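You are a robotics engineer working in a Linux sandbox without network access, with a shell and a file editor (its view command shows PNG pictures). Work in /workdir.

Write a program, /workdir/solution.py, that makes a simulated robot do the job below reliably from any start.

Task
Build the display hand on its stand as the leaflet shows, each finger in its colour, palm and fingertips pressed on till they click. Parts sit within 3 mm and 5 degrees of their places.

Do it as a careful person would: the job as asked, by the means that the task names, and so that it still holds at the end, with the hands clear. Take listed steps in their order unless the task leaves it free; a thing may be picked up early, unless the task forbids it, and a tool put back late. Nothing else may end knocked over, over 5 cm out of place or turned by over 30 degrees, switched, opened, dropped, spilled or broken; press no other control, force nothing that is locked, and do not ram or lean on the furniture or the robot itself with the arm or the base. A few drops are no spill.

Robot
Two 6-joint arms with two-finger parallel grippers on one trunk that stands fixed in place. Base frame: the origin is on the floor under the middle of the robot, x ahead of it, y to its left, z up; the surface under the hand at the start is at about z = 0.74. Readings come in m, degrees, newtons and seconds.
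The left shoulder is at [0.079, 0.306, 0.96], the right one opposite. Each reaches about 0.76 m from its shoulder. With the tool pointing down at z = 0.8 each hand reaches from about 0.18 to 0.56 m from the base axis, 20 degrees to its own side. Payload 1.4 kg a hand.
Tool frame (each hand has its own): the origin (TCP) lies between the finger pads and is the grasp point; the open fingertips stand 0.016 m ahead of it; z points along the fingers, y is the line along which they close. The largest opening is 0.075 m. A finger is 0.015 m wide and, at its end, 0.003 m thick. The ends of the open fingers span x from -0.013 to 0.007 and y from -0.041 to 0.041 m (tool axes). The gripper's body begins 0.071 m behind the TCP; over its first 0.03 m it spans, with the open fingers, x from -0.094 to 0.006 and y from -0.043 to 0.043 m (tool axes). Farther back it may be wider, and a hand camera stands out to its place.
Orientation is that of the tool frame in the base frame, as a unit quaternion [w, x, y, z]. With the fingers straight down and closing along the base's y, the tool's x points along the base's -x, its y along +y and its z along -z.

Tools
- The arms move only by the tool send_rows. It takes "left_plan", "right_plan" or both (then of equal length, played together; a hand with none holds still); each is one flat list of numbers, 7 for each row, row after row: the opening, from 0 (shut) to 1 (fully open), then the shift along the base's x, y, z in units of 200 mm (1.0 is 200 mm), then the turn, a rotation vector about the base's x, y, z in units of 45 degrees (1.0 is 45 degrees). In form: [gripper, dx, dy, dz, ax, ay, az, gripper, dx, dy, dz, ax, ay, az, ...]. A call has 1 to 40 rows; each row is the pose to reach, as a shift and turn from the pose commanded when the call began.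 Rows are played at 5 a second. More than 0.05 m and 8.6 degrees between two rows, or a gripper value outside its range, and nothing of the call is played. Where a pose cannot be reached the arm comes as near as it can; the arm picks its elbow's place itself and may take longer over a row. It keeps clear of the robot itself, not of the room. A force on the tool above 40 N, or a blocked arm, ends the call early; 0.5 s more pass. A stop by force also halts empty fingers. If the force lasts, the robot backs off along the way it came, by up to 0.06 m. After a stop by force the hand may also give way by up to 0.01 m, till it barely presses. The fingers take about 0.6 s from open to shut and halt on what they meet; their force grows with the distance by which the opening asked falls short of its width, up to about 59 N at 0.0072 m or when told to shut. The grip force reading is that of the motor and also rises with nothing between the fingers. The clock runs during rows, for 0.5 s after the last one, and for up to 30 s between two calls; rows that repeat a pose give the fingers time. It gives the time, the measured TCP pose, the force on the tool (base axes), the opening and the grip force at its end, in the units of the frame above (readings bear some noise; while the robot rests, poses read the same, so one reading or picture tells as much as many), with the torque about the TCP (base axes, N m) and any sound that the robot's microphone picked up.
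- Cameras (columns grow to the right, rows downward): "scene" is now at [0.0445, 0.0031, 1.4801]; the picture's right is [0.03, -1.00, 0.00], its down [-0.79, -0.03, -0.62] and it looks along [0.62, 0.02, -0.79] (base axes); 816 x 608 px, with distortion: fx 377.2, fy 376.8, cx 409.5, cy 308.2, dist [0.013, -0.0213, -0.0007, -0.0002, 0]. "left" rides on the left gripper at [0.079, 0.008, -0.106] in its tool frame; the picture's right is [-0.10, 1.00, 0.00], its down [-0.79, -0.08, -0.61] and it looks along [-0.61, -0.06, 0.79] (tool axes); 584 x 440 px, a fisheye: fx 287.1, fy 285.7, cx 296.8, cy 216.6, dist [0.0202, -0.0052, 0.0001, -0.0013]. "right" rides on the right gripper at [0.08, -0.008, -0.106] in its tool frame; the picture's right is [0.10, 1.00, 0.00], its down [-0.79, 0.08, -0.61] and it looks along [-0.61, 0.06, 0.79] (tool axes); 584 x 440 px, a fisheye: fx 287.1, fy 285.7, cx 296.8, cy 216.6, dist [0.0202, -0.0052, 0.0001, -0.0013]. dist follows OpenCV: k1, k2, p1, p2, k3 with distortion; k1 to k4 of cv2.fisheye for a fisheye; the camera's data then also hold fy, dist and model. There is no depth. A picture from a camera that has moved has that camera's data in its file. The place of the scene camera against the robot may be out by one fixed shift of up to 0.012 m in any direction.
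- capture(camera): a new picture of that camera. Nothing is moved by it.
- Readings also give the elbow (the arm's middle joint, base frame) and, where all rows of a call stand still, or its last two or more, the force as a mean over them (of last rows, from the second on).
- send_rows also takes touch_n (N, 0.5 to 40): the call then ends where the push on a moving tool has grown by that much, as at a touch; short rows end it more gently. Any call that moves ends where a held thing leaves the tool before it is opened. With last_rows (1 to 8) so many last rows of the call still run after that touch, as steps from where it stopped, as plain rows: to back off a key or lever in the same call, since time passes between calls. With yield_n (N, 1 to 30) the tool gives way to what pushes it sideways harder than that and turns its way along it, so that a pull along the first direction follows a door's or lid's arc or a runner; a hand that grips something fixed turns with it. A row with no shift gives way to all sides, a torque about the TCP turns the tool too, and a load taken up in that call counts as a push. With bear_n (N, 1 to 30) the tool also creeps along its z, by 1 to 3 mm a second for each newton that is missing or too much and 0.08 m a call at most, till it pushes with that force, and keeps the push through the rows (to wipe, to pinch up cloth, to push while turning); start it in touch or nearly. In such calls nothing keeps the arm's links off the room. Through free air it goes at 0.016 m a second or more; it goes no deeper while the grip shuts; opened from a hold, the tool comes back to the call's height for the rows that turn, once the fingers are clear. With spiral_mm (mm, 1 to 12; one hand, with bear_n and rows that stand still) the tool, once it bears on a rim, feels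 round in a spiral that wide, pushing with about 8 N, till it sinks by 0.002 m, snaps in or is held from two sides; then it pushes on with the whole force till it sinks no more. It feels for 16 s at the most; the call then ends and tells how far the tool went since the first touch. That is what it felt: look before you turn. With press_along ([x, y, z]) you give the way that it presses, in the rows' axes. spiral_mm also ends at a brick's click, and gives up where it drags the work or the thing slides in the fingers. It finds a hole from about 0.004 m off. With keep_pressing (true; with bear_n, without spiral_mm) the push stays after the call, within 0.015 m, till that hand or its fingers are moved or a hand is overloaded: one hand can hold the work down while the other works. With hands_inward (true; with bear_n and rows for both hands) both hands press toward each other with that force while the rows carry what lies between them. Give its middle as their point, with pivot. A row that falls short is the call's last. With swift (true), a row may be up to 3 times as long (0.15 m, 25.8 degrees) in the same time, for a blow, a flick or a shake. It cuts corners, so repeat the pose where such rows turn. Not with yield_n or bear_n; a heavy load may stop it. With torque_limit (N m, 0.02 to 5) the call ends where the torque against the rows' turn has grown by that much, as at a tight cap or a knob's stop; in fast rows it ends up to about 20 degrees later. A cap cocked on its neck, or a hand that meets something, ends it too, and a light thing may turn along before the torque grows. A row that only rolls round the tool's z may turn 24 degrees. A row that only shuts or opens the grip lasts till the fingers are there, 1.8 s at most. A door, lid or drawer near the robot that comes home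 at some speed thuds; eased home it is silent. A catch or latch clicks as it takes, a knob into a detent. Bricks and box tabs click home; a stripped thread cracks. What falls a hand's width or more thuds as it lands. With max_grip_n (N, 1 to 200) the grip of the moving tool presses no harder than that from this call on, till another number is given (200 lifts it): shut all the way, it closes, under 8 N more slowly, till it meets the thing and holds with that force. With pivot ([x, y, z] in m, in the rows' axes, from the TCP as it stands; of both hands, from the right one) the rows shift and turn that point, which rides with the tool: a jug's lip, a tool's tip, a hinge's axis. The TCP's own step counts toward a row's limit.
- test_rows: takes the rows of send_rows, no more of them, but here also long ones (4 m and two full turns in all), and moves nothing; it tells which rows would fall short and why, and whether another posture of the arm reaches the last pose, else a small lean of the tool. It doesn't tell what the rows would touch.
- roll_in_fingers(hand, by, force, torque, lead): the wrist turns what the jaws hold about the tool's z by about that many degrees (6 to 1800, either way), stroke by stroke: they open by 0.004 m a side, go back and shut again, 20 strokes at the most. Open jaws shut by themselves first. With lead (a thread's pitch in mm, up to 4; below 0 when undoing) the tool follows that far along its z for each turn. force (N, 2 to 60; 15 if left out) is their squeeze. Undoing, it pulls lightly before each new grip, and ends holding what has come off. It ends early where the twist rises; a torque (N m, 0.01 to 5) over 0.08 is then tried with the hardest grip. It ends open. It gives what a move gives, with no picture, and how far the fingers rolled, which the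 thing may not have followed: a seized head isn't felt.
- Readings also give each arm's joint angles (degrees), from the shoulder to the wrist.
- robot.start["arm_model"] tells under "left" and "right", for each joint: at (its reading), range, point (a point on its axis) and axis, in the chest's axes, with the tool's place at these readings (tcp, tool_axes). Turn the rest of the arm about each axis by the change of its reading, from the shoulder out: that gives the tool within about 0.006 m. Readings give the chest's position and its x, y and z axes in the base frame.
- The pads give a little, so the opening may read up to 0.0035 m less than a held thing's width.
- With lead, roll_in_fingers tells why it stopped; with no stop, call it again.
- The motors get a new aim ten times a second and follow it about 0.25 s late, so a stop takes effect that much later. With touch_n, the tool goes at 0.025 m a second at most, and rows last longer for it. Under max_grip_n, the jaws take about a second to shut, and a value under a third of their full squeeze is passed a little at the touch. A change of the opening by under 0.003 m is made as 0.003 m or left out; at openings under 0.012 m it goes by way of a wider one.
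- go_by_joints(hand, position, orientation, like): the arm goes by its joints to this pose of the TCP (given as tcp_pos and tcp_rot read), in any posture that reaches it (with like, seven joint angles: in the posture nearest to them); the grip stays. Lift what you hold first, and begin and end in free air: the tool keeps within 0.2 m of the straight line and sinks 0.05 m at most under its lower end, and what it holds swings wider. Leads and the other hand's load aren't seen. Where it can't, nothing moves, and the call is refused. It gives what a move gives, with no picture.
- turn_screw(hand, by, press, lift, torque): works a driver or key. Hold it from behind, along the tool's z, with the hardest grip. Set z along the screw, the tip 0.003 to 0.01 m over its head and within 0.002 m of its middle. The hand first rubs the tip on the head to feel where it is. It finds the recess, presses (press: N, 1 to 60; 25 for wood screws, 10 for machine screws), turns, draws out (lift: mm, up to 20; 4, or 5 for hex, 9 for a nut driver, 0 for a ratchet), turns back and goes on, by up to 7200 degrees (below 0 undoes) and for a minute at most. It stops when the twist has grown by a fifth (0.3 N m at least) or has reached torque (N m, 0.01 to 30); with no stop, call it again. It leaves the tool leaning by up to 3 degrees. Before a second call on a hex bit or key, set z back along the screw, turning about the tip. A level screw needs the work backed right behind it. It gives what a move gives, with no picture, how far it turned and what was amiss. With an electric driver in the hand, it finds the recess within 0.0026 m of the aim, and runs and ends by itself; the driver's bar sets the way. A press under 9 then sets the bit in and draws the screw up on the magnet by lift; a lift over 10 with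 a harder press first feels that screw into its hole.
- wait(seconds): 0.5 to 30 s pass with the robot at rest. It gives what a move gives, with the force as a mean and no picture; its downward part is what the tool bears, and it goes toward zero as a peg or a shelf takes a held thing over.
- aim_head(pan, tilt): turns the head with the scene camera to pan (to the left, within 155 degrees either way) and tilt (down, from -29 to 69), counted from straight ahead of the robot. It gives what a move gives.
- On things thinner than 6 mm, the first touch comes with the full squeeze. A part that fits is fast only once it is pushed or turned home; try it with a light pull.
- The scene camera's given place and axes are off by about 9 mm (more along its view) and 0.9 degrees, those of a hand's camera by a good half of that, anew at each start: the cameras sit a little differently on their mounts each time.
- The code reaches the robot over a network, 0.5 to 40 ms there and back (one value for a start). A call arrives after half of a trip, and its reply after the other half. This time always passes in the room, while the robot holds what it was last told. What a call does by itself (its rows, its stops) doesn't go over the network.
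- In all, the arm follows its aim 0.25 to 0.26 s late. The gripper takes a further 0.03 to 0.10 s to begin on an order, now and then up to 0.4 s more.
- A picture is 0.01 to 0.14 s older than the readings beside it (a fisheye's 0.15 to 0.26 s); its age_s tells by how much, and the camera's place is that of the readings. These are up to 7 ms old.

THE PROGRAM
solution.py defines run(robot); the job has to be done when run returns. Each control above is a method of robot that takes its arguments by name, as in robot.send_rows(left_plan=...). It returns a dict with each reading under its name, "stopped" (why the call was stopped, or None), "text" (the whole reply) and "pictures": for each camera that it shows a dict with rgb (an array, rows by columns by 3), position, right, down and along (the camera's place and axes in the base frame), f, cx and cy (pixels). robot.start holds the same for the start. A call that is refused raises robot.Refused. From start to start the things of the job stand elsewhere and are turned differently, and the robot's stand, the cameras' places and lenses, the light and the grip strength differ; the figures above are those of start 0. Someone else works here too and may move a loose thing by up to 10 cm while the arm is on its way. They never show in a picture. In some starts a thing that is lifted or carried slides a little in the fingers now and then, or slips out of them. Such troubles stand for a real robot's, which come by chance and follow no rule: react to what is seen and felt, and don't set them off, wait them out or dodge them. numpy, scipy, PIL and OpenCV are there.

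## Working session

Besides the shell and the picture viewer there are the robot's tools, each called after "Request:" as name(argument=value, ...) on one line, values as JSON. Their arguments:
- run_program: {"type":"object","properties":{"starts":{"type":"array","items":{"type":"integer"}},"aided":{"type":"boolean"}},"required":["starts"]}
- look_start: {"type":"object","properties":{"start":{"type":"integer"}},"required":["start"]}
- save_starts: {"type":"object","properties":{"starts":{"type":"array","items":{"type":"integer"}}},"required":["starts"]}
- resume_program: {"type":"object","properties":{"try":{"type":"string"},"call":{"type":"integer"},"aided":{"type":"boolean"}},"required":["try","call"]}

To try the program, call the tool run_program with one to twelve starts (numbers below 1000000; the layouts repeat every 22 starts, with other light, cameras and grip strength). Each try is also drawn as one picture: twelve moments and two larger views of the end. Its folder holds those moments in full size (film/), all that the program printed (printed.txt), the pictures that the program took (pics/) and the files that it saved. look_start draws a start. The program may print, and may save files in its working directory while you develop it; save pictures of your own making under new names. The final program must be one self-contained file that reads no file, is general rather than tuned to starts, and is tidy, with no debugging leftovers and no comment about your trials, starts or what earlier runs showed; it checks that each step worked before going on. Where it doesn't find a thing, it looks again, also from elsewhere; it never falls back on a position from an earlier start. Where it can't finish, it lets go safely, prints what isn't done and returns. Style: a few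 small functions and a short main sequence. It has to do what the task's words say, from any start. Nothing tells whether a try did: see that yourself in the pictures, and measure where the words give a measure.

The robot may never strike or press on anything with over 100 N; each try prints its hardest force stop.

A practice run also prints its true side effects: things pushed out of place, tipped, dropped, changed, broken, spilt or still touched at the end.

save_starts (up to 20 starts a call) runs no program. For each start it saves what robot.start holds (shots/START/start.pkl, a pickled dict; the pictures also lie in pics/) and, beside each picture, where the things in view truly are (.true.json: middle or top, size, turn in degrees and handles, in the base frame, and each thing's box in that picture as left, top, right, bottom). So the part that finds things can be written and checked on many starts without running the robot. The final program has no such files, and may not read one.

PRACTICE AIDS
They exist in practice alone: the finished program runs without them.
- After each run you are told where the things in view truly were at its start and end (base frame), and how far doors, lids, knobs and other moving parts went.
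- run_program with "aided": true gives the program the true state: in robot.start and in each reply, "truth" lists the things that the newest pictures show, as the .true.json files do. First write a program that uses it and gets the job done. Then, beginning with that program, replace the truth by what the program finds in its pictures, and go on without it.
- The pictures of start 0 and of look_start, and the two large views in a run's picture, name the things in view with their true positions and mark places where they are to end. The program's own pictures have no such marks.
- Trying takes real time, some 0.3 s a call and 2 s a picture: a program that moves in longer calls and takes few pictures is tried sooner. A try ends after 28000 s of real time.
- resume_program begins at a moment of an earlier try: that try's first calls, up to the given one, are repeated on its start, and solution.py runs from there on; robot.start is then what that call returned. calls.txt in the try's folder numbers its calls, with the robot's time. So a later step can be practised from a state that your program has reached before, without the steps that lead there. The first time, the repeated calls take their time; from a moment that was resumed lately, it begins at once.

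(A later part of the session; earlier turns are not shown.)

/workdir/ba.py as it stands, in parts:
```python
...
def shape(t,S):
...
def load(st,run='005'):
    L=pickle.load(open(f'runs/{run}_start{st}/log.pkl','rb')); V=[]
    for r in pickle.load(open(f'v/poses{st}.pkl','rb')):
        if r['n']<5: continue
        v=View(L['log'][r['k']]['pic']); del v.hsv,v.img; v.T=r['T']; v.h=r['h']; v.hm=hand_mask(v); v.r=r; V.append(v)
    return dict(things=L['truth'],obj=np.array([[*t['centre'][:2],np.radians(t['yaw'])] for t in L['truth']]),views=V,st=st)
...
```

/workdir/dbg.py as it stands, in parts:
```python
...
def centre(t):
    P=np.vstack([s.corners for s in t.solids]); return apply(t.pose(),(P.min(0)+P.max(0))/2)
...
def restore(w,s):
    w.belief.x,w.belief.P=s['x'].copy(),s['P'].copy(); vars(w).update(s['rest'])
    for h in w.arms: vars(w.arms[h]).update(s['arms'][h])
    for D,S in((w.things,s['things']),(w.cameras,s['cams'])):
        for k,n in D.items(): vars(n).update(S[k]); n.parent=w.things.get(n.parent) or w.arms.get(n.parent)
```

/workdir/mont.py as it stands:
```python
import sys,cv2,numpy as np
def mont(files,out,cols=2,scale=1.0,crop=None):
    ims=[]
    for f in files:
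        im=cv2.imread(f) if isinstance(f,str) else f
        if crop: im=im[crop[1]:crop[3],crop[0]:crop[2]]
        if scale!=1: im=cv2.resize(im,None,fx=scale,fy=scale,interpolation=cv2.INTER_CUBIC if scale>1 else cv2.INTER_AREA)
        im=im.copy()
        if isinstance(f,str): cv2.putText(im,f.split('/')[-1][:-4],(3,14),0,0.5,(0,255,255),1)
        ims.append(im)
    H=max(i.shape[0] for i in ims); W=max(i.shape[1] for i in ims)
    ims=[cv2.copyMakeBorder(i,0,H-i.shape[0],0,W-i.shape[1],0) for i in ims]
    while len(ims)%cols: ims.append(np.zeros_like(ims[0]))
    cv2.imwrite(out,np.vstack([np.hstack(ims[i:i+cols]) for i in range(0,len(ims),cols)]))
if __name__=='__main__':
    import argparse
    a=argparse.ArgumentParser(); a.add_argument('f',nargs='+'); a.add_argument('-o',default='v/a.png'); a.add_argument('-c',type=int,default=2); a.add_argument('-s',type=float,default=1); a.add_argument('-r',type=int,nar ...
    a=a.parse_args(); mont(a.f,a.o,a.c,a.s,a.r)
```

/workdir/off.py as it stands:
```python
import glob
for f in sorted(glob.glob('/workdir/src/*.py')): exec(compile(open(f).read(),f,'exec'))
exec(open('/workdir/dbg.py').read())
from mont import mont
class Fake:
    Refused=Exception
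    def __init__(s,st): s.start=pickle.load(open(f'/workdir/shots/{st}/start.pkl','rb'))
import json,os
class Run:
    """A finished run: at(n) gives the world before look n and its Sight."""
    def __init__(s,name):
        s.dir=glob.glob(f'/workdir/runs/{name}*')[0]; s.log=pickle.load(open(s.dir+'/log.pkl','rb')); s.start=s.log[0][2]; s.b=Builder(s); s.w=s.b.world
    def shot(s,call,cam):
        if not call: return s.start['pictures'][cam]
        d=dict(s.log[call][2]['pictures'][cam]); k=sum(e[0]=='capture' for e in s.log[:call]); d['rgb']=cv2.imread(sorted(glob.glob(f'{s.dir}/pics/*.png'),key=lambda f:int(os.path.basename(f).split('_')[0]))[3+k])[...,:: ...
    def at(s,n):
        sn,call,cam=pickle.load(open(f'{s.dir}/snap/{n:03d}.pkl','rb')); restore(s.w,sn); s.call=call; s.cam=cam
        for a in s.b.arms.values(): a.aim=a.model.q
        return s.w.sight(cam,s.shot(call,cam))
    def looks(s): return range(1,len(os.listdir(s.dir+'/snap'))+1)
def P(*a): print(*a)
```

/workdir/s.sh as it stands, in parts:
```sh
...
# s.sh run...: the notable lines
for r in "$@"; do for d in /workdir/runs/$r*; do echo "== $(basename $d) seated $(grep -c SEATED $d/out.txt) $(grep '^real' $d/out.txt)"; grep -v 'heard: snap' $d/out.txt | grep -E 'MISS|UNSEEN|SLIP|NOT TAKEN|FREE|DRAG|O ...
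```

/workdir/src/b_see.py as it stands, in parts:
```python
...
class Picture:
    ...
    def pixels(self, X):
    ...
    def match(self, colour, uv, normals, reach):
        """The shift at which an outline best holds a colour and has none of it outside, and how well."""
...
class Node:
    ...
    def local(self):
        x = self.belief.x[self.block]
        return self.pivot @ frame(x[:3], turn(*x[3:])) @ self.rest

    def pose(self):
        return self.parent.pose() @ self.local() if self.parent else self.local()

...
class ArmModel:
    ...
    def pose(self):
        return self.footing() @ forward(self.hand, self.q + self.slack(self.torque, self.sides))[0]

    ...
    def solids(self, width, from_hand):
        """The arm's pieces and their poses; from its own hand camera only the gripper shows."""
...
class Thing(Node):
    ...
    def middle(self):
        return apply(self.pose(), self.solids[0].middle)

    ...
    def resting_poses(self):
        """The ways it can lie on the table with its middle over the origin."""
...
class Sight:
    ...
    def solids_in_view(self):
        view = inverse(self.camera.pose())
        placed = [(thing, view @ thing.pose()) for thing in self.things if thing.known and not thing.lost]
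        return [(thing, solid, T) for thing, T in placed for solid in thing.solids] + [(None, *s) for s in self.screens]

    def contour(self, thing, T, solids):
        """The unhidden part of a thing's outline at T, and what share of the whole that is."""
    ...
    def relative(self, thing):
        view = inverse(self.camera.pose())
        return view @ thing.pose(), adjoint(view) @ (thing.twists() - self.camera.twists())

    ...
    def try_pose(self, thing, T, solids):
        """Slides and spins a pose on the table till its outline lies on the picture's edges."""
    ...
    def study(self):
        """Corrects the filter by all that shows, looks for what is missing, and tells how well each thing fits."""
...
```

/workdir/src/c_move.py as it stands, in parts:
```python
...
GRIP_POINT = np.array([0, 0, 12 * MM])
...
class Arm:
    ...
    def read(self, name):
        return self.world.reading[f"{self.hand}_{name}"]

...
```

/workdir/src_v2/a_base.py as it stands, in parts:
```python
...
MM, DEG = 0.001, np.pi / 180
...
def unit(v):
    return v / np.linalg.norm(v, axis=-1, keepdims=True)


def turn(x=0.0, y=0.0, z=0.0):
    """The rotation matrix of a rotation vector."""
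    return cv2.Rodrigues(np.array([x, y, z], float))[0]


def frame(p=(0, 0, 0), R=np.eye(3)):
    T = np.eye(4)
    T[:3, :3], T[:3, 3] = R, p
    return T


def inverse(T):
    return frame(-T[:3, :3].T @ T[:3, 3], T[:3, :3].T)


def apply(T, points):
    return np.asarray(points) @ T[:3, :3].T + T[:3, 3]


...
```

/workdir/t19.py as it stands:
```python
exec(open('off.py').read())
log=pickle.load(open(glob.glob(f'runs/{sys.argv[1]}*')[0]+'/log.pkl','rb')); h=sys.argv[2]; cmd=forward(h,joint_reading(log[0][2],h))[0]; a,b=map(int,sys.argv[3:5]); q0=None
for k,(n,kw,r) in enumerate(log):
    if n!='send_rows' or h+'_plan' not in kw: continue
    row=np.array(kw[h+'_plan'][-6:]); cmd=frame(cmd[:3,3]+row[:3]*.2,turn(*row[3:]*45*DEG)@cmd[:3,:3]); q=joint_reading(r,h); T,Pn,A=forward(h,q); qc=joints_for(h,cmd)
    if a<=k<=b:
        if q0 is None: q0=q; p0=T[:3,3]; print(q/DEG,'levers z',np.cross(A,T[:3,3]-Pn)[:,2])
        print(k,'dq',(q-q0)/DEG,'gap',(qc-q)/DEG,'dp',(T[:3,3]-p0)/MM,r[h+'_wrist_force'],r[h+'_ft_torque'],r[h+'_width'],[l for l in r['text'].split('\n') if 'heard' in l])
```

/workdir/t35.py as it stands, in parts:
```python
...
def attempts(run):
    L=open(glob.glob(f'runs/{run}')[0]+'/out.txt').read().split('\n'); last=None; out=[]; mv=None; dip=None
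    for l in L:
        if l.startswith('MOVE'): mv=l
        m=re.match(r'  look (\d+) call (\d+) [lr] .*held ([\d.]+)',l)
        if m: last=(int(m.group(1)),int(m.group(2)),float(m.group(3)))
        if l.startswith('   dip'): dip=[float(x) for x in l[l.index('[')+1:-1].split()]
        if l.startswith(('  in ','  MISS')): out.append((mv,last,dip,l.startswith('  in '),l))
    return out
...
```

```bash
cd /workdir && cat > tips.sh <<'EOF'
#!/bin/bash
# tips.sh run [from]: compact log of the tips
awk -v F="${2:-MOVE fingertip.*seat}" '$0~F{on=1} on' $(ls -d /workdir/runs/$1*)/out.txt | sed 's/  */ /g; s/\[ /[/g; s/ \]/]/g' | grep -v 'heard' | awk '/^ look/{ h=($0~/held/)? $11 : "-"; printf " L%s(c%s n%s h%s)",$2,$4,$6,(index($0,"held")? substr($0,index($0,"held")+5,4):"-"); next} /dip/{printf " %s",$0; next} /click/{printf " %s/%s",$2,$4; next} {print $0}' | cut -c1-${W:-190}
EOF
chmod +x tips.sh; ./tips.sh 023_start11 | head -60
```

```text
MOVE fingertip 3 l-60 seat -62 cost 0.7 0.6 h 0 from [0.34 0.04] call 299
 L97(c301 n3 h-) L98(c303 n3 h-) took width 0.0158
 L99(c309 n15 h0.49) L100(c311 n15 h0.51) L101(c313 n14 h0.51)  dip [1.72 -0.51 -2.75] False/4 MISS (0, 0) [3.53 -0.57 3.3] [-1.3, 0.3, 3.0]
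 L102(c320 n14 h0.49) L103(c323 n13 h0.49)  dip [0.55 0.25 -1.67] False/4 MISS (0, 0) [1.64 -0.67 9.34] [-1.7, -1.1, 1.1]
 L104(c330 n14 h0.52) L105(c332 n14 h0.49)  dip [0.31 1.53 -1.95] False/4 MISS (0, 1.2) [0.42 1.6 9.25] [-1.0, -0.6, 1.4]
 L106(c339 n15 h0.52) L107(c341 n14 h0.51)  dip [0.95 -1.96 -1.8] False/4 MISS (0, -1.2) [0.74 -2.05 9.49] [-0.1, -0.1, -0.3]
 L108(c348 n14 h0.50) L109(c350 n14 h0.49)  dip [2.39 0.52 -2.13] False/4 MISS (1.2, 0) [3. -0.25 3.63] [2.4, 3.7, 0.7]
 L110(c357 n13 h0.49) L111(c359 n13 h0.50)  dip [0.6 -1.03 -1.95] False/4 MISS (-1.2, 0) [0.41 -0.92 9.22] [0.8, 1.2, 1.3]
 L112(c366 n13 h0.51) L113(c369 n13 h0.51)  dip [1.39 -1.12 -1.56] False/4 MISS (0, 0) [1.46 -1.23 9.52] [0.8, -0.4, 1.4]
 L114(c378 n3 h0.62) L115(c382 n3 h-) NOW fingertip 3 [0.33 0.04 0.75] [-0.69 0.72 0.] 
 true fingertip 3 [334. 55. 748.] yaw 54.0 tilt 93 z [737. 760.] | est-true [-0.12 -12.18 0.73] tilt 90.0
MOVE fingertip 5 l-50 seat -62 cost 0.9 0.5 h 0 from [0.5 0.18] call 382
 L116(c384 n4 h-) L117(c386 n4 h-) L118(c389 n3 h-) NOT TAKEN width 0.0158
 NOW fingertip 5 [0.5 0.18 0.75] [0.44 -0.9 0.] 
 true fingertip 5 [498. 194. 749.] yaw 116.0 tilt 90 z [740. 758.] | est-true [3.61 -18.59 0.21] tilt 90.0
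MOVE fingertip 1 l60 seat -62 cost 0.9 0.7 h 0 from [0.39 -0.09] call 389
 L119(c391 n5 h-) L120(c393 n4 h-) took width 0.0158
 L121(c398 n12 h0.00) L122(c400 n11 h0.00) L123(c402 n11 h0.00)  dip [0.86 -0.22 -1.51] True/3 in (0, 0) [-0.9 0.79 1.57] [1.2, -1.6, 0.7]
 L124(c409 n14 h-) SEATED fingertip 1 [0.08 -0.13 1.07] call 409
 true fingertip 1 [498. 194. 749.] yaw 116.0 tilt 90 z [740. 758.] | est-true [-99.9 75.01 125.23] tilt 0.2
MOVE fingertip 2 r90 seat 36 cost 0.3 0.8 h 0 from [0.45 -0.28] call 409
 L125(c412 n3 h-) L126(c414 n3 h-) took width 0.0166
 L127(c423 n3 h0.73) L128(c425 n3 h0.66) L129(c427 n3 h0.69)  dip [0.16 -0.09 -0.78] True/2 in (0, 0) [-0.33 -0.28 0.6] [1.0, 1.9, -1.6]
 L130(c433 n3 h-) SEATED fingertip 2 [0.04 -0.12 0.42] call 433
 true fingertip 2 [384. 185. 913.] yaw -96.0 tilt 1 z [902. 924.] | est-true [0.52 -13.19 0.55] tilt 0.6
MOVE fingertip 3 r70 seat -36 cost 0.7 0.5 h 0 from [0.33 0.04] call 433
 L131(c436 n3 h-) L132(c438 n2 h-) took width 0.0158
 L133(c444 n1 h0.00) L134(c446 n1 h0.00)  dip [1.47 0.61 1.23] True/2 in (0, 0) [0.15 0.67 0.58] [1.9, 1.5, -0.3]
 L135(c452 n1 h-) SEATED fingertip 3 [0. 0. -0.] call 452
 true fingertip 3 [394. 256. 922.] yaw -84.0 tilt 2 z [911. 933.] | est-true [1.35 -12.71 0.64] tilt 0.2
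MOVE fingertip 4 r90 seat 12 cost 0.4 0.8 h 0 from [0.51 -0.23] call 452
 L136(c454 n1 h-) L137(c456 n1 h-) took width 0.0163
 L138(c462 n3 h0.00) L139(c464 n3 h0.00)  dip [0.73 0.25 -1.61] True/2 in (0, 0) [0.09 -0.29 -0.14] [-2.8, -2.0, 0.4]
 L140(c470 n2 h-) SEATED fingertip 4 [0. 0. 0.] call 470
 true fingertip 4 [384. 185. 913.] yaw -96.0 tilt 1 z [903. 924.] | est-true [3.43 10.31 11.04] tilt 0.3
MOVE fingertip 5 l70 seat -12 cost 1.3 2.1 h 0 from [0.5 0.18] call 470
 L141(c474 n2 h-) L142(c476 n2 h-) took width 0.0168
 L143(c480 n8 h0.00) L144(c482 n7 h0.00) L145(c484 n7 h0.00)  dip [1.33 -0.09 -0.63] False/4 MISS (0, 0) [0.36 -0.87 10.43] [3.7, 3.3, 2.3]
 L146(c491 n7 h0.00) L147(c493 n7 h0.00)  dip [0.58 1.23 -1.15] False/4 MISS (0, 0) [1.22 0.48 10.38] [-0.9, -2.1, 0.3]
 L148(c500 n7 h0.00) L149(c505 n7 h0.00)  dip [1.34 1.55 -1.1] False/4 MISS (0, 1.2) [1.14 0.87 10.14] [-1.2, -0.7, 2.0]
 L150(c512 n7 h0.00)  dip [1.63 -1.61 -1.39] False/4 MISS (0, -1.2) [1.61 -2.48 10.3] [2.3, 3.8, 1.9]
 L151(c519 n7 h0.00) L152(c522 n6 h0.00) L153(c524 n7 h0.00)  dip [2.3 -0.03 -0.97] False/4 MISS (1.2, 0) [1.54 0.41 10.5] [1.7, 2.6, 0.6]
 L154(c532 n7 h0.00) L155(c535 n8 h0.00)  dip [0.29 0.2 -0.84] False/4 MISS (-1.2, 0) [-0.05 -0.43 10.32] [-1.4, -2.3, 1.1]
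 L156(c542 n7 h0.00)  dip [1.04 -0.37 -1.3] False/4 MISS (0, 0) [0.99 -0.58 10.1] [1.3, 1.8, 2.9]
 L157(c550 n1 h0.00) L158(c554 n2 h-) NOW fingertip 5 [0.5 0.18 0.75] [-0.32 0.95 0.] 
 true fingertip 5 [498. 191. 748.] yaw 29.0 tilt 93 z [737. 760.] | est-true [3.26 -13.92 -0.26] tilt 90.0
MOVE fingertip 5 l-90 stop[0.29 -0.01]lying cost 0.5 3.8 h 0 from [0.5 0.18] call 554
 L159(c556 n2 h-) NOT TAKEN width 0.0168
 NOW fingertip 5 [0.49 0.18 0.75] [-0.31 0.95 0.] 
 true fingertip 5 [498. 191. 748.] yaw 29.0 tilt 93 z [737. 760.] | est-true [-4.26 -13.15 -0.26] tilt 90.0
MOVE fingertip 5 l-90 stop[0.29 -0.01]lying cost 0.5 3.8 h 0 from [0.49 0.18] call 556
 L160(c558 n2 h-) NOT TAKEN width 0.0168
 NOW fingertip 5 [0.5 0.18 0.75] [-0.32 0.95 0.] 
 true fingertip 5 [498. 191. 748.] yaw 29.0 tilt 93 z [737. 760.] | est-true [1.9 -14.41 -0.26] tilt 90.0
MOVE fingertip 5 l-90 stop[0.29 -0.01]lying cost 0.5 3.8 h 0 from [0.5 0.18] call 558
 L161(c560 n2 h-) L162(c562 n1 h-) took width 0.0158
 L163(c567 n1 h0.86) L164(c571 n1 h-) NOW fingertip 5 [0.29 0. 0.75] [-0. 1. 0.] 
 true fingertip 5 [288. 15. 748.] yaw 0.0 tilt 90 z [738. 759.] | est-true [-0.92 -13.51 0.87] tilt 90.0
MOVE fingertip 5 r90 seat -12 cost 0.3 0.8 h 0 from [0.29 0.] call 571
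 L165(c576 n2 h-) L166(c578 n1 h-) took width 0.0158
```

```bash
cd /workdir && cat > t37.py <<'EOF'
from off import *
r=Run(sys.argv[1]); ims=[]; half=int(os.environ.get('H',70)); sc=float(os.environ.get('S',3))
for n in map(int,sys.argv[2:]):
    s=r.at(n); s.study(); arm=r.w.arms.get(r.cam)
    c=s.picture.pixels(apply(inverse(s.camera.pose())@arm.pose(),GRIP_POINT+np.array([0,0,.004]))).astype(int)
    im=cv2.resize(np.clip(s.picture.rgb[...,::-1]**.75*255,0,255).astype(np.uint8),None,fx=sc,fy=sc,interpolation=cv2.INTER_CUBIC)
    so=s.solids_in_view()
    for t in s.things:
        if t.known:
            X,uv,nn,sh=s.contour(t,s.relative(t)[0],so if t.parent is not arm else [])
            for u in uv: cv2.circle(im,tuple(map(int,np.round((u+.5)*sc-.5))),1,(0,0,255) if t.parent is arm else (0,255,255) if t in s.fits else (255,0,255),-1)
    a=np.maximum((c-half)*sc,0).astype(int); im=im[a[1]:a[1]+int(2*half*sc),a[0]:a[0]+int(2*half*sc)]
    im=cv2.copyMakeBorder(im,0,int(2*half*sc)-im.shape[0],0,int(2*half*sc)-im.shape[1],0); cv2.putText(im,str(n),(3,15),0,.5,(255,255,255),1); ims.append(im)
C=int(os.environ.get('C',4))
while len(ims)%C: ims.append(ims[0]*0)
cv2.imwrite('v/a.png',np.vstack([np.hstack(ims[i:i+C]) for i in range(0,len(ims),C)]))
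EOF
OMP_NUM_THREADS=1 S=2.5 python3 t37.py 023_start11 98 101 103 109 142 145 147 156
```

```text
(no output)
```

View /workdir/v/a.png

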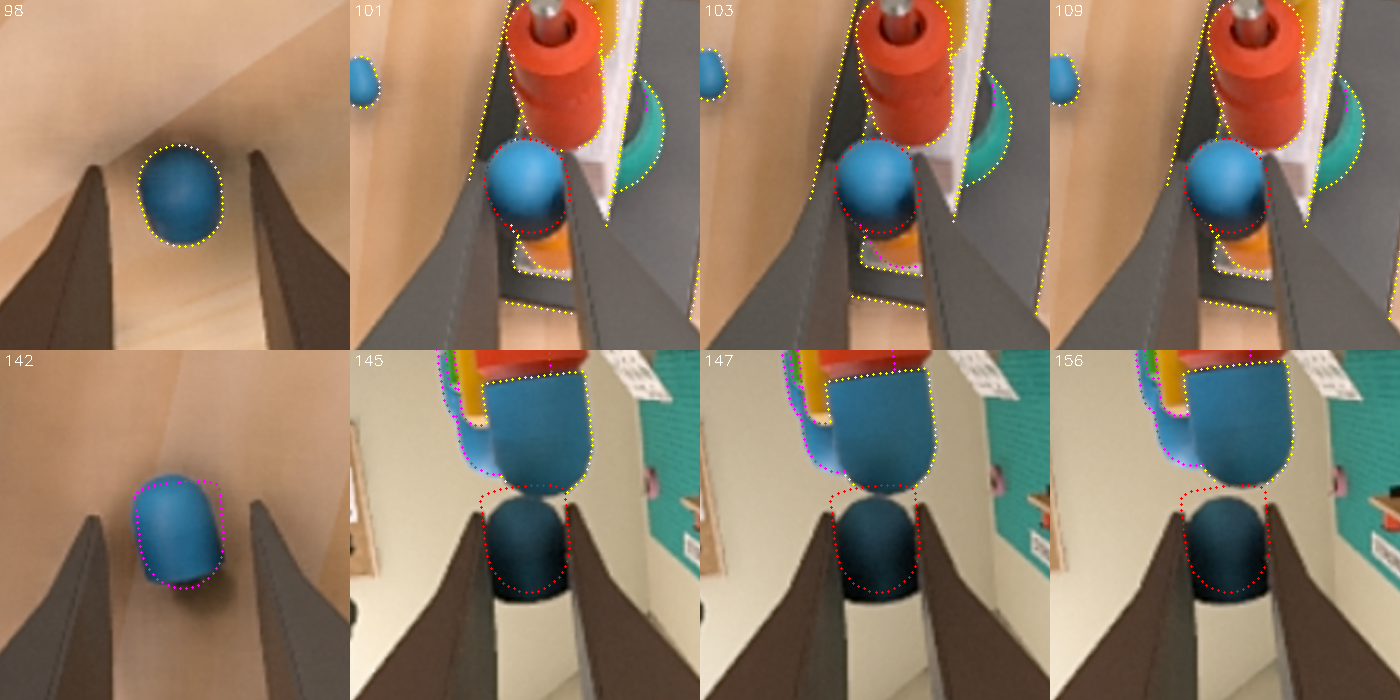

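```bash
cd /workdir && cat > t38.py <<'EOF'
from off import *
r=Run(sys.argv[1]); w=r.w; name=sys.argv[2]
for n in map(int,sys.argv[3:]):
    s=r.at(n); t=w.things[name]; arm=w.arms.get(r.cam); L0=t.local(); s.study(); tr=r.log[r.call][2].get('truth') or []
    tp=[x for x in tr if x['name']=='palm']; E=w.things['palm'].pose()
    out=f'{n} fit {s.fits.get(t,0):.2f} lost {t.lost} exp {t in s.expected} judged {t.judged_from:.3f} axis {t.pose()[:3,2]}'
    if t.parent is arm: out+=f' held mid {apply(t.local(),t.solids[0].middle)/MM} ax {t.local()[:3,2]}'
    c=[x for x in tr if x['name']=='fingertip']
    if tp and c:
        tp=tp[0]; Tt=frame(tp['centre'],turn(z=tp['yaw']*DEG))@frame(-apply(inverse(E),centre(w.things['palm'])))
        est=apply(inverse(E),centre(t)); x=min(c,key=lambda x:np.linalg.norm(apply(inverse(Tt),x['centre'])-est)); out+=f" est {est/MM} true {apply(inverse(Tt),x['centre'])/MM} yaw {x['yaw']} tilt {x['tilt']}"
    print(out)
EOF
export OMP_NUM_THREADS=1; python3 t38.py 023_start11 'fingertip 3' 97 98 99 100 101 102 103 109 110; python3 t38.py 023_start11 'fingertip 5' 1 2 3 4 5 6 7 8 9 10 116 117 118 141 142 157 158 159 160; python3 t19.py 023_start11 left 312 319 | cut -c1-220
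```

```text
97 fit 0.92 lost False exp True judged 0.137 axis [-0.7   0.71  0.  ] est [169.87 -29.66 -45.15] true [169.44 -29.97 -45.  ] yaw 54.0 tilt 93
98 fit 0.87 lost False exp True judged 0.137 axis [-0.7   0.71  0.  ] est [169.92 -29.69 -45.13] true [169.44 -29.97 -45.  ] yaw 54.0 tilt 93
99 fit 0.49 lost False exp False judged 0.137 axis [0.01 0.15 0.99] held mid [-0.42 -0.06 14.98] ax [ 0.78 -0.02 -0.63] est [-60.47   1.2  104.61] true [-62.     0.11 107.  ] yaw 113.0 tilt 3
100 fit 0.51 lost False exp False judged 0.137 axis [-0.  0.  1.] held mid [-0.35 -0.12 14.79] ax [ 0.78 -0.02 -0.63] est [-61.15   0.36  97.35] true [-62.     0.11 100.  ] yaw 113.0 tilt 11
101 fit 0.51 lost False exp False judged 0.137 axis [-0.02 -0.01  1.  ] held mid [-0.28 -0.12 14.72] ax [ 0.77 -0.02 -0.63] est [-62.69   2.15  97.15] true [-63.13   0.96  99.  ] yaw 113.0 tilt 12
102 fit 0.49 lost False exp False judged 0.137 axis [ 0.01 -0.    1.  ] held mid [-0.28 -0.14 14.71] ax [ 0.77 -0.02 -0.63] est [-60.94  -0.02  97.85] true [-61.86  -0.88 100.  ] yaw 113.0 tilt 12
103 fit 0.49 lost False exp False judged 0.137 axis [-0.01 -0.01  1.  ] held mid [-0.11 -0.12 14.54] ax [ 0.77 -0.02 -0.64] est [-63.11   1.7   97.52] true [-64.12   0.82 100.  ] yaw 114.0 tilt 13
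109 fit 0.49 lost False exp False judged 0.137 axis [-0.02 -0.    1.  ] held mid [-0.2  -0.16 14.76] ax [ 0.77 -0.02 -0.64] est [-62.31   2.37  97.36] true [-63.27   1.95 100.  ] yaw 114.0 tilt 12
110 fit 0.49 lost False exp False judged 0.137 axis [0.01 0.   1.  ] held mid [-0.15 -0.15 14.54] ax [ 0.77 -0.02 -0.64] est [-61.38  -1.02  97.58] true [-62.71  -2.01 100.  ] yaw 114.0 tilt 12
1 fit 0.88 lost False exp False judged inf axis [-0.46  0.89  0.  ] held mid [501.56 176.58 748.87] ax [-0.46  0.89  0.  ] est [-378.82  -66.64    8.87] true [-376.77  -67.51    9.  ] yaw 116.0 tilt 90
2 fit 0.00 lost False exp False judged inf axis [-0.46  0.89  0.  ] est [-378.29  -66.53    8.87] true [-376.77  -67.51    9.  ] yaw 116.0 tilt 90
3 fit 0.95 lost False exp True judged 0.394 axis [-0.45  0.89  0.  ] est [-377.97  -66.42    8.87] true [-376.77  -67.51    9.  ] yaw 116.0 tilt 90
4 fit 0.95 lost False exp True judged 0.394 axis [-0.45  0.89  0.  ] est [-377.78  -66.4     8.87] true [-376.77  -67.51    9.  ] yaw 116.0 tilt 90
5 fit 0.98 lost False exp True judged 0.394 axis [-0.45  0.89  0.  ] est [-377.75  -66.43    8.87] true [-376.77  -67.51    9.  ] yaw 116.0 tilt 90
6 fit 0.00 lost False exp False judged 0.394 axis [-0.45  0.89  0.  ] est [-377.28  -66.67    8.86] true [-376.77  -67.51    9.  ] yaw 116.0 tilt 90
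7 fit 0.93 lost False exp True judged 0.394 axis [-0.44  0.9   0.  ] est [-376.31  -68.34    8.85] true [-376.77  -67.51    9.  ] yaw 116.0 tilt 90
8 fit 0.00 lost False exp False judged 0.394 axis [-0.44  0.9   0.  ] est [-376.13  -68.04    8.84] true [-376.77  -67.51    9.  ] yaw 116.0 tilt 90
9 fit 0.00 lost False exp False judged 0.394 axis [-0.44  0.9   0.  ] est [-375.94  -68.33    8.84] true [-376.77  -67.51    9.  ] yaw 116.0 tilt 90
10 fit 0.00 lost False exp False judged 0.394 axis [-0.44  0.9   0.  ] est [-375.91  -68.33    8.84] true [-376.77  -67.51    9.  ] yaw 116.0 tilt 90
116 fit 0.92 lost False exp True judged 0.199 axis [-0.44  0.9   0.  ] est [ 12.15 112.57 -44.18] true [ 11.23 111.39 -44.  ] yaw 116.0 tilt 90
117 fit 0.94 lost False exp True judged 0.154 axis [ 0.44 -0.9   0.  ] est [ 17.21 116.34 -43.87] true [ 11.23 111.39 -44.  ] yaw 116.0 tilt 90
118 fit 0.72 lost False exp True judged 0.154 axis [ 0.44 -0.9   0.  ] est [ 17.28 116.27 -43.87] true [ 11.23 111.39 -44.  ] yaw 116.0 tilt 90
141 fit 0.00 lost False exp True judged 0.154 axis [ 0.3  -0.95  0.  ] est [ 13.27 114.04 -44.15] true [ 11.23 111.39 -44.  ] yaw 116.0 tilt 90
142 fit 0.00 lost False exp True judged 0.154 axis [ 0.3  -0.95  0.  ] est [ 12.94 114.19 -43.78] true [ 11.23 111.39 -44.  ] yaw 116.0 tilt 90
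157 fit 0.00 lost False exp False judged 0.154 axis [ 0.31 -0.95  0.01] held mid [-0.6   0.   11.69] ax [-0.94  0.   -0.35] est [ 14.59 118.69  -7.65] true [ 15.62 116.04  -7.  ] yaw 27.0 tilt 91
158 fit 0.94 lost False exp True judged 0.194 axis [-0.32  0.95  0.  ] est [ 14.68 114.97 -45.68] true [ 14.2 111.8 -45. ] yaw 29.0 tilt 93
159 fit 0.92 lost False exp True judged 0.194 axis [-0.31  0.95  0.  ] est [ 15.06 107.35 -45.68] true [ 14.2 111.8 -45. ] yaw 29.0 tilt 93
160 fit 0.90 lost False exp True judged 0.194 axis [-0.32  0.95  0.  ] est [ 15.45 113.71 -45.66] true [ 14.2 111.8 -45. ] yaw 29.0 tilt 93
[ 26.22  31.79 106.07  60.09  48.81 -60.3 ] levers z [-0.   -0.28 -0.14  0.07  0.14 -0.  ]
312 dq [0. 0. 0. 0. 0. 0.] gap [ 0.01 -0.07 -0.23  0.32 -0.35  0.28] dp [0. 0. 0.] [1.4, 1.1, -1.4] [-0.05, -0.02, -0.04] 0.0158 []
314 dq [ 0.1   2.33  0.01  0.19  0.49 -0.  ] gap [-0.13  0.72 -0.27  0.1  -0.72  0.18] dp [-2.01 -1.2  -9.86] [-1.9, -3.3, 1.2] [0.04, -0.06, -0.08] 0.0158 []
315 dq [-0.36  2.5  -0.05 -0.52 -0.26 -0.1 ] gap [ 0.37  0.31 -0.11  0.28 -0.62  0.13] dp [ -1.47  -2.44 -13.37] [-0.4, -0.9, -1.2] [0.0, -0.04, 0.02] 0.0158 []
316 dq [-0.74  2.75 -0.36 -0.2  -0.52 -0.1 ] gap [ 0.29  0.24  0.15 -0.74 -1.12  0.04] dp [ -1.4   -4.16 -14.05] [-3.3, -2.3, 1.2] [-0.01, -0.05, 0.03] 0.0158 []
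317 dq [-0.86  2.74 -0.55 -0.09 -0.81 -0.2 ] gap [ 0.04  0.5   0.02 -0.54 -1.07  0.13] dp [ -1.18  -4.34 -14.16] [0.9, 1.8, 1.7] [0.03, 0.01, -0.06] 0.0158 []
318 dq [-0.79  2.76 -0.57 -0.11 -0.93 -0.2 ] gap [-0.16  0.47 -0.14 -0.4  -1.24  0.04] dp [ -1.19  -3.71 -14.53] [-1.3, 0.3, 3.0] [-0.12, -0.01, 0.0] 0.0158 []
319 dq [ 0.17  0.2  -0.09  1.11 -0.09 -0.2 ] gap [ 0.29 -0.32  0.28  0.08  0.38 -0.02] dp [-2.19  0.03  0.39] [1.3, 0.2, -0.9] [-0.01, -0.03, -0.03] 0.0158 []
```

```bash
cd /workdir && cat > t39.py <<'EOF'
from off import *
out=[]
for run in sys.argv[1:]:
    r=Run(run); w=r.w
    for n in r.looks():
        sn,call,cam=pickle.load(open(f'{r.dir}/snap/{n:03d}.pkl','rb'))
        if cam=='scene': continue
        restore(w,sn); eye=w.cameras[cam].pose()[:3,3]
        near=[t for t in w.things.values() if t.colour=='blue' and t.known and not t.lost and t.parent is None and np.linalg.norm(t.middle()-eye)<(.45 if n<11 else .27)]
        if not near: continue
        s=r.at(n); s.reconsider=lambda t:None; s.study(); tr=r.log[call][2].get('truth') or []
        for t in near:
            if t not in s.expected: continue
            c=[x for x in tr if x['name']=='fingertip' and np.linalg.norm(np.array(x['centre'])-t.middle())<.03]
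            so=s.solids_in_view(); spot=frame(t.middle()*(1,1,0)); ax=t.pose()[:3,2]; v=t.middle()-s.camera.pose()[:3,3]
            f0,T0=s.try_pose(t,t.pose(),so); tried=[s.try_pose(t,spot@T,so) for T in t.resting_poses()[::3]]
            sh=lambda T:np.linalg.norm(apply(T,t.solids[0].middle)-t.middle())/MM
            alts=[(f,sh(T),T[:3,2]@ax) for f,T in tried if T[:3,2]@ax<.97]
            out.append((run,n,t.name,np.linalg.norm(v),unit(v)@ax,s.fits.get(t,0),f0,sh(T0),alts,ax,c[0]['yaw'] if c else None))
    print(run,len(out),flush=True)
pickle.dump(out,open(f'flip_{sys.argv[1]}.pkl','wb'))
EOF
export OMP_NUM_THREADS=1; (timeout 550 python3 t39.py 023_start11 023_start10 023_start7 023_start3 023_start4 & timeout 550 python3 t39.py 023_start12 023_start13 023_start14 023_start21 023_start9; wait)
```

```text
023_start11 81
023_start12 47
023_start10 171
023_start13 96
023_start7 226
023_start3 282
023_start14 164
023_start4 336
023_start21 204
023_start9 255
```

```bash
cd /workdir && cat > t40.py <<'EOF'
import pickle,glob,numpy as np
R=sum((pickle.load(open(f,'rb')) for f in glob.glob('flip_*.pkl')),[])
for k in (0,.01,.02,.03):
    M=[]
    for run,n,name,d,c,fit,f0,s0,alts,ax,yaw in R:
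        if not alts: continue
        best=max(alts,key=lambda a:a[0]-k*a[1]); M.append((f0-k*s0-(best[0]-k*best[1]),d,abs(c),f0,best[0],best[1],best[2],run,n,name,fit))
    m=np.array([x[:7] for x in M]); ok=np.maximum(m[:,3],m[:,4])>.6
    print('k',k,len(m),'neg<-.02',(ok&(m[:,0]<-.02)).sum(),'<-.05',(ok&(m[:,0]<-.05)).sum())
    if k==.02:
        for a,b in((0,.17),(.17,.23),(.23,.3),(.3,.5)):
            for c0,c1 in((0,.5),(.5,.8),(.8,1)):
                s=ok&(m[:,1]>a)&(m[:,1]<=b)&(m[:,2]>c0)&(m[:,2]<=c1)
                if s.any(): print('  d',a,b,'cos',c0,c1,s.sum(),np.percentile(m[s,0],[5,25,50,75]).round(2))
        for x in M:
            if x[0]<-.02 and max(x[3:5])>.6: print('   ',x[7:10],np.round(x[:7],2),'%.2f'%x[10])
EOF
python3 t40.py
```

```text
k 0 591 neg<-.02 5 <-.05 4
k 0.01 591 neg<-.02 4 <-.05 4
k 0.02 591 neg<-.02 4 <-.05 4
  d 0 0.17 cos 0 0.5 66 [0.34 0.45 0.5  0.53]
  d 0 0.17 cos 0.5 0.8 51 [0.31 0.43 0.46 0.53]
  d 0 0.17 cos 0.8 1 30 [0.09 0.39 0.46 0.54]
  d 0.17 0.23 cos 0 0.5 130 [0.34 0.43 0.49 0.53]
  d 0.17 0.23 cos 0.5 0.8 56 [0.3  0.4  0.45 0.48]
  d 0.17 0.23 cos 0.8 1 15 [0.16 0.22 0.28 0.47]
  d 0.23 0.3 cos 0 0.5 44 [0.25 0.37 0.43 0.49]
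  d 0.23 0.3 cos 0.5 0.8 41 [0.16 0.33 0.36 0.39]
  d 0.23 0.3 cos 0.8 1 8 [0.12 0.19 0.2  0.24]
  d 0.3 0.5 cos 0 0.5 98 [0.28 0.34 0.38 0.44]
  d 0.3 0.5 cos 0.5 0.8 24 [0.1  0.17 0.26 0.28]
    ('023_start11', 141, 'fingertip 5') [-0.55  0.19  0.19  0.36  0.95  3.27 -0.99] 0.00
    ('023_start11', 142, 'fingertip 5') [-0.63  0.15  0.23  0.24  0.93  3.74 -0.99] 0.00
    ('023_start11', 158, 'fingertip 5') [-0.58  0.19  0.17  0.37  0.94  2.92 -1.  ] 0.00
    ('023_start14', 133, 'fingertip 3') [-0.28  0.19  0.18  0.5   0.81  3.07  0.87] 0.00
k 0.03 591 neg<-.02 4 <-.05 4
```

```bash
cd /workdir && W=150 ./tips.sh 023_start10 | grep -v '^ true' | cut -c1-170 | head -48
```

```text
MOVE fingertip 1 l80 seat 36 cost 0.4 0.7 h 0 from [0.32 0.21] call 336
 L107(c338 n2 h-) L108(c340 n2 h-) took width 0.0165
 L109(c344 n9 h0.00) L110(c346 n10 h0.00) L111(c348 n10 h0.00)  dip [0.73 -0.42 -1.12] True/2 in (0, 0) [-0.92 -0.08 0.09] [1.8, -2.0, -1.5]
 L112(c354 n8 h-) SEATED fingertip 1 [0.35 0.19 0.4] call 354
MOVE fingertip 5 r70 seat -36 cost 0.9 0.5 h 0 from [0.51 -0.21] call 354
 L113(c358 n0 h-) L114(c360 n1 h-) took width 0.0162
 L115(c368 n1 h0.00) L116(c370 n1 h0.00) L117(c375 n1 h0.00)  dip [-1.71 0.93 1.64] ! 380 stopped in row 14 (right hand): the arm was blocked; the com
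 False/4 MISS (0, 0) [-10.91 7.63 6.13] [-6.2, -5.6, 4.1]
 L118(c382 n3 h0.00) L119(c385 n3 h0.00) L120(c387 n3 h0.00)  dip [1.18 1.35 0.07] False/4 MISS (0, 0) [-0.91 3.79 10.55] [-0.5, -0.2, 2.3]
 L121(c394 n3 h0.00) L122(c397 n3 h0.00)  dip [1.9 1.9 0.28] ! 402 stopped in row 14 (right hand): the arm was blocked; the commanded pose is now the 
 False/4 MISS (0, 1.2) [3.76 5.71 9.43] [-1.7, -3.5, 2.7]
 L123(c404 n3 h0.00) L124(c409 n3 h0.00) L125(c414 n3 h0.00)  dip [-2.19 2.8 -3.7] ! 423 stopped in row 12 (right hand): the arm was blocked (hand on 
 False/4 MISS (0, -1.2) [-6.04 5.73 5.02] [-6.6, -5.4, 4.1]
 L126(c425 n3 h0.00) L127(c428 n2 h0.00) L128(c433 n2 h0.00)  dip [-0.4 2.49 -5.36] ! 442 stopped in row 11 (right hand): the arm was blocked; the com
 False/4 MISS (1.2, 0) [-5.59 4.03 5.66] [-4.5, -2.4, 3.6]
 L129(c444 n3 h0.00) L130(c449 n3 h0.00) L131(c454 n3 h0.00)  dip [-2.1 2.36 -5.21] ! 463 stopped in row 12 (right hand): the arm was blocked; the com
 False/4 MISS (-1.2, 0) [-4.71 4.11 -1.49] [-8.5, -5.4, 7.4]
 L132(c465 n3 h0.00) L133(c470 n3 h0.00) L134(c475 n3 h0.00)  dip [-1.21 3.93 -6.35] ! 484 stopped in row 12 (right hand): the arm was blocked (hand o
 False/4 MISS (0, 0) [-5.25 7.07 1.96] [-2.9, -2.3, 4.3]
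 L135(c487 n1 h0.86) L136(c491 n1 h-) NOW fingertip 5 [0.5 -0.21 0.75] [0.78 -0.62 0.] 
MOVE fingertip 3 l60 seat -36 cost 0.9 0.5 h 0 from [0.36 0.19] call 491
 L137(c494 n2 h-) L138(c496 n2 h-) took width 0.0165
 L139(c502 n2 h0.49) L140(c504 n2 h0.00) L141(c506 n3 h0.00) L142(c511 n3 h0.00)  dip [-0.06 0.37 -0.1] False/4 MISS (0, 0) [-0.61 0.94 11.13] [0.9, -
 L143(c522 n2 h0.00) L144(c525 n2 h0.00)  dip [0.11 -1. -0.18] False/4 MISS (0, 0) [1.4 0.1 10.69] [-1.8, 1.3, 0.2]
 L145(c532 n3 h0.00) L146(c535 n3 h0.00) L147(c537 n3 h0.00)  dip [-0.64 1.25 -0.38] False/4 MISS (0, 1.2) [-0.27 1.93 10.49] [-4.1, 2.8, 0.3]
 L148(c544 n2 h0.00) L149(c548 n2 h0.00)  dip [0.37 -1.32 -0.21] False/4 MISS (0, -1.2) [0.7 -0.22 11.01] [-0.9, -0.6, 0.7]
 L150(c555 n2 h0.00) L151(c559 n2 h0.00)  dip [0.35 0.38 -0.38] False/4 MISS (1.2, 0) [-0.77 1.78 10.37] [-2.7, 2.3, 1.4]
 L152(c566 n2 h0.00) L153(c571 n3 h0.60) L154(c575 n3 h0.54)  dip [-1.93 0.58 0.06] False/4 MISS (-1.2, 0) [-2.66 0.36 11.53] [3.5, -3.4, 1.5]
 L155(c582 n2 h0.00) L156(c586 n2 h0.00)  dip [-0.58 1.06 0.35] False/4 MISS (0, 0) [-1.46 0.91 10.96] [2.6, -2.5, 2.0]
 L157(c595 n2 h0.95) L158(c599 n2 h-) NOW fingertip 3 [0.36 0.19 0.75] [-0.14 0.99 0.] 
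MOVE fingertip 3 l70 seat -36 cost 0.8 0.6 h 0 from [0.36 0.19] call 599
 L159(c601 n2 h-) L160(c603 n2 h-) took width 0.0159
 L161(c609 n1 h0.00) L162(c611 n3 h0.00)  dip [-0.07 -0.21 -1.54] False/4 MISS (0, 0) [-0.06 0.28 9.8] [-1.4, -0.1, 1.1]
 L163(c618 n2 h0.00) L164(c622 n3 h0.00)  dip [-0.86 0.98 -0.35] False/4 MISS (0, 0) [-1.32 2.12 10.4] [-2.5, 3.5, 0.6]
 L165(c629 n2 h0.00) L166(c634 n3 h0.00)  dip [-1.12 2.02 -0.07] False/4 MISS (0, 1.2) [-3.86 1.44 11.32] [0.1, 0.5, -1.4]
 L167(c641 n2 h0.00) L168(c644 n3 h0.00)  dip [-0.66 -0.9 0.97] False/4 MISS (0, -1.2) [-2.62 0.15 10.93] [0.1, 0.9, 0.3]
 L169(c651 n3 h0.00) L170(c655 n3 h0.00) L171(c657 n3 h0.00)  dip [0.42 0.59 0.13] True/2 in (1.2, 0) [0.15 -0.09 0.97] [3.1, -2.3, -0.9]
 L172(c663 n1 h-) SEATED fingertip 3 [0. -0. 0.] call 663
MOVE fingertip 2 l80 seat 12 cost 0.4 0.8 h 0 from [0.45 0.18] call 663
 L173(c665 n4 h-) L174(c667 n2 h-) took width 0.0165
 L175(c675 n2 h0.00) L176(c677 n3 h0.00) L177(c680 n2 h0.00)  dip [1.3 -1.01 0.48] True/2 in (0, 0) [-0.47 -1.65 0.22] [-1.3, 1.7, 0.0]
 L178(c686 n2 h-) SEATED fingertip 2 [0. 0. 0.] call 686
MOVE fingertip 5 r90 seat -12 cost 0.3 1.1 h 0 from [0.5 -0.21] call 686
 L179(c689 n2 h-) L180(c691 n1 h-) took width 0.0162
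 L181(c699 n2 h0.00) L182(c701 n2 h0.00) L183(c705 n2 h0.00)  dip [-0.13 -0.59 -2.46] True/2 in (0, 0) [0.34 1.11 0.19] [6.0, 2.9, -3.3]
 L184(c711 n2 h-) SEATED fingertip 5 [0. -0. 0.] call 711
FREE fingertip 4 [0.41 0.48 0.75] call 711
DRAG fingertip 4 left [0.41 0.48 0.75] call 711
```

```bash
cd /workdir && python3 mont.py runs/023_start10/see/{113,114,115,117,118,140}.jpg -c 3 -s 0.6 -o v/a.png
```

```text
(no output)
```

View /workdir/v/a.png

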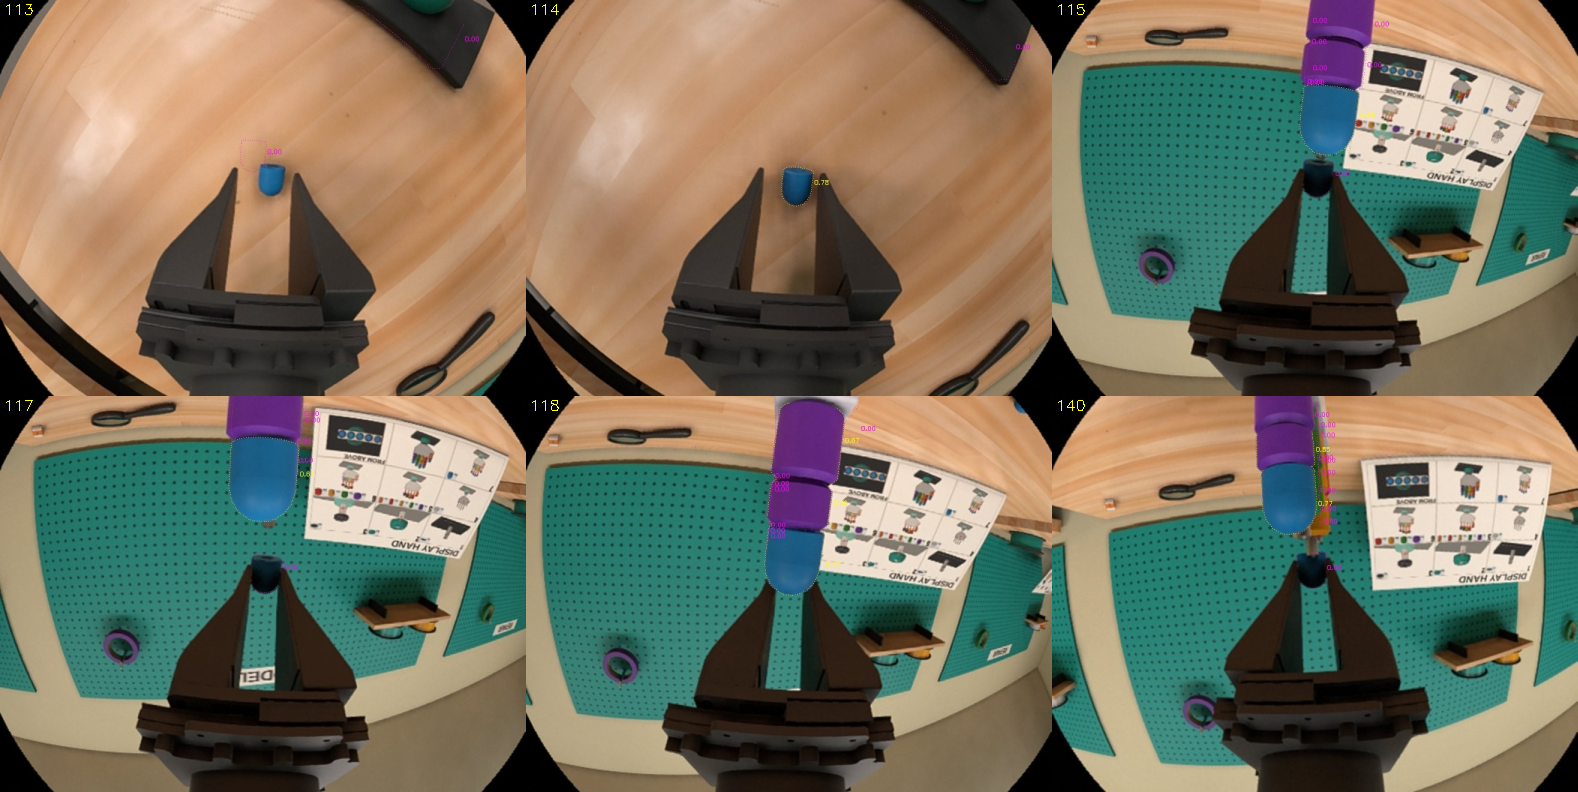

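```bash
cd /workdir && cat > t41.py <<'EOF'
from off import *
import re
ims=[]
for run in sys.argv[1:]:
    r=Run(run); w=r.w; L=open(r.dir+'/out.txt').read().split('\n'); first=None; mv=''
    for l in L:
        if l.startswith('MOVE'): mv=l; first=True
        m=re.match(r'  look (\d+) call (\d+) [lr] .*held ([\d.]+)',l)
        if m and first and 'fingertip' in mv and 'seat' in mv:
            first=False; n=int(m.group(1)); s=r.at(n); arm=w.arms[r.cam]; t=[t for t in w.things.values() if t.parent is arm][0]
            X,uv,nn,sh=s.contour(t,s.relative(t)[0],s.solids_in_view()); sc,shift=s.picture.match('blue',uv,nn,8) if len(uv) else (0,0)
            X,uv2,_,_=s.contour(t,s.relative(t)[0],[]); c=uv2.mean(0).astype(int); h=36; k=2.6
            crop=np.clip(s.picture.rgb[c[1]-h:c[1]+h,c[0]-h:c[0]+h,::-1]**.6*255,0,255).astype(np.uint8); im=cv2.resize(crop,None,fx=k,fy=k,interpolation=cv2.INTER_CUBIC)
            for u in uv: cv2.circle(im,tuple(map(int,np.round((u-c+h+.5)*k-.5))),0,(0,0,255),-1)
            cv2.putText(im,f"{run[9:]}:{n} {mv.split()[3]} {m.group(3)}",(2,12),0,.42,(255,255,255),1); cv2.putText(im,f"sh{sh:.2f} sc{sc:.2f}",(2,180),0,.42,(255,255,255),1); ims.append(im)
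C=8
while len(ims)%C: ims.append(ims[0]*0)
cv2.imwrite('v/a.png',np.vstack([np.hstack(ims[i:i+C]) for i in range(0,len(ims),C)]))
EOF
OMP_NUM_THREADS=1 python3 t41.py 023_start10 023_start11 023_start7 023_start3 023_start12 023_start14 023_start4
```

```text
(no output)
```

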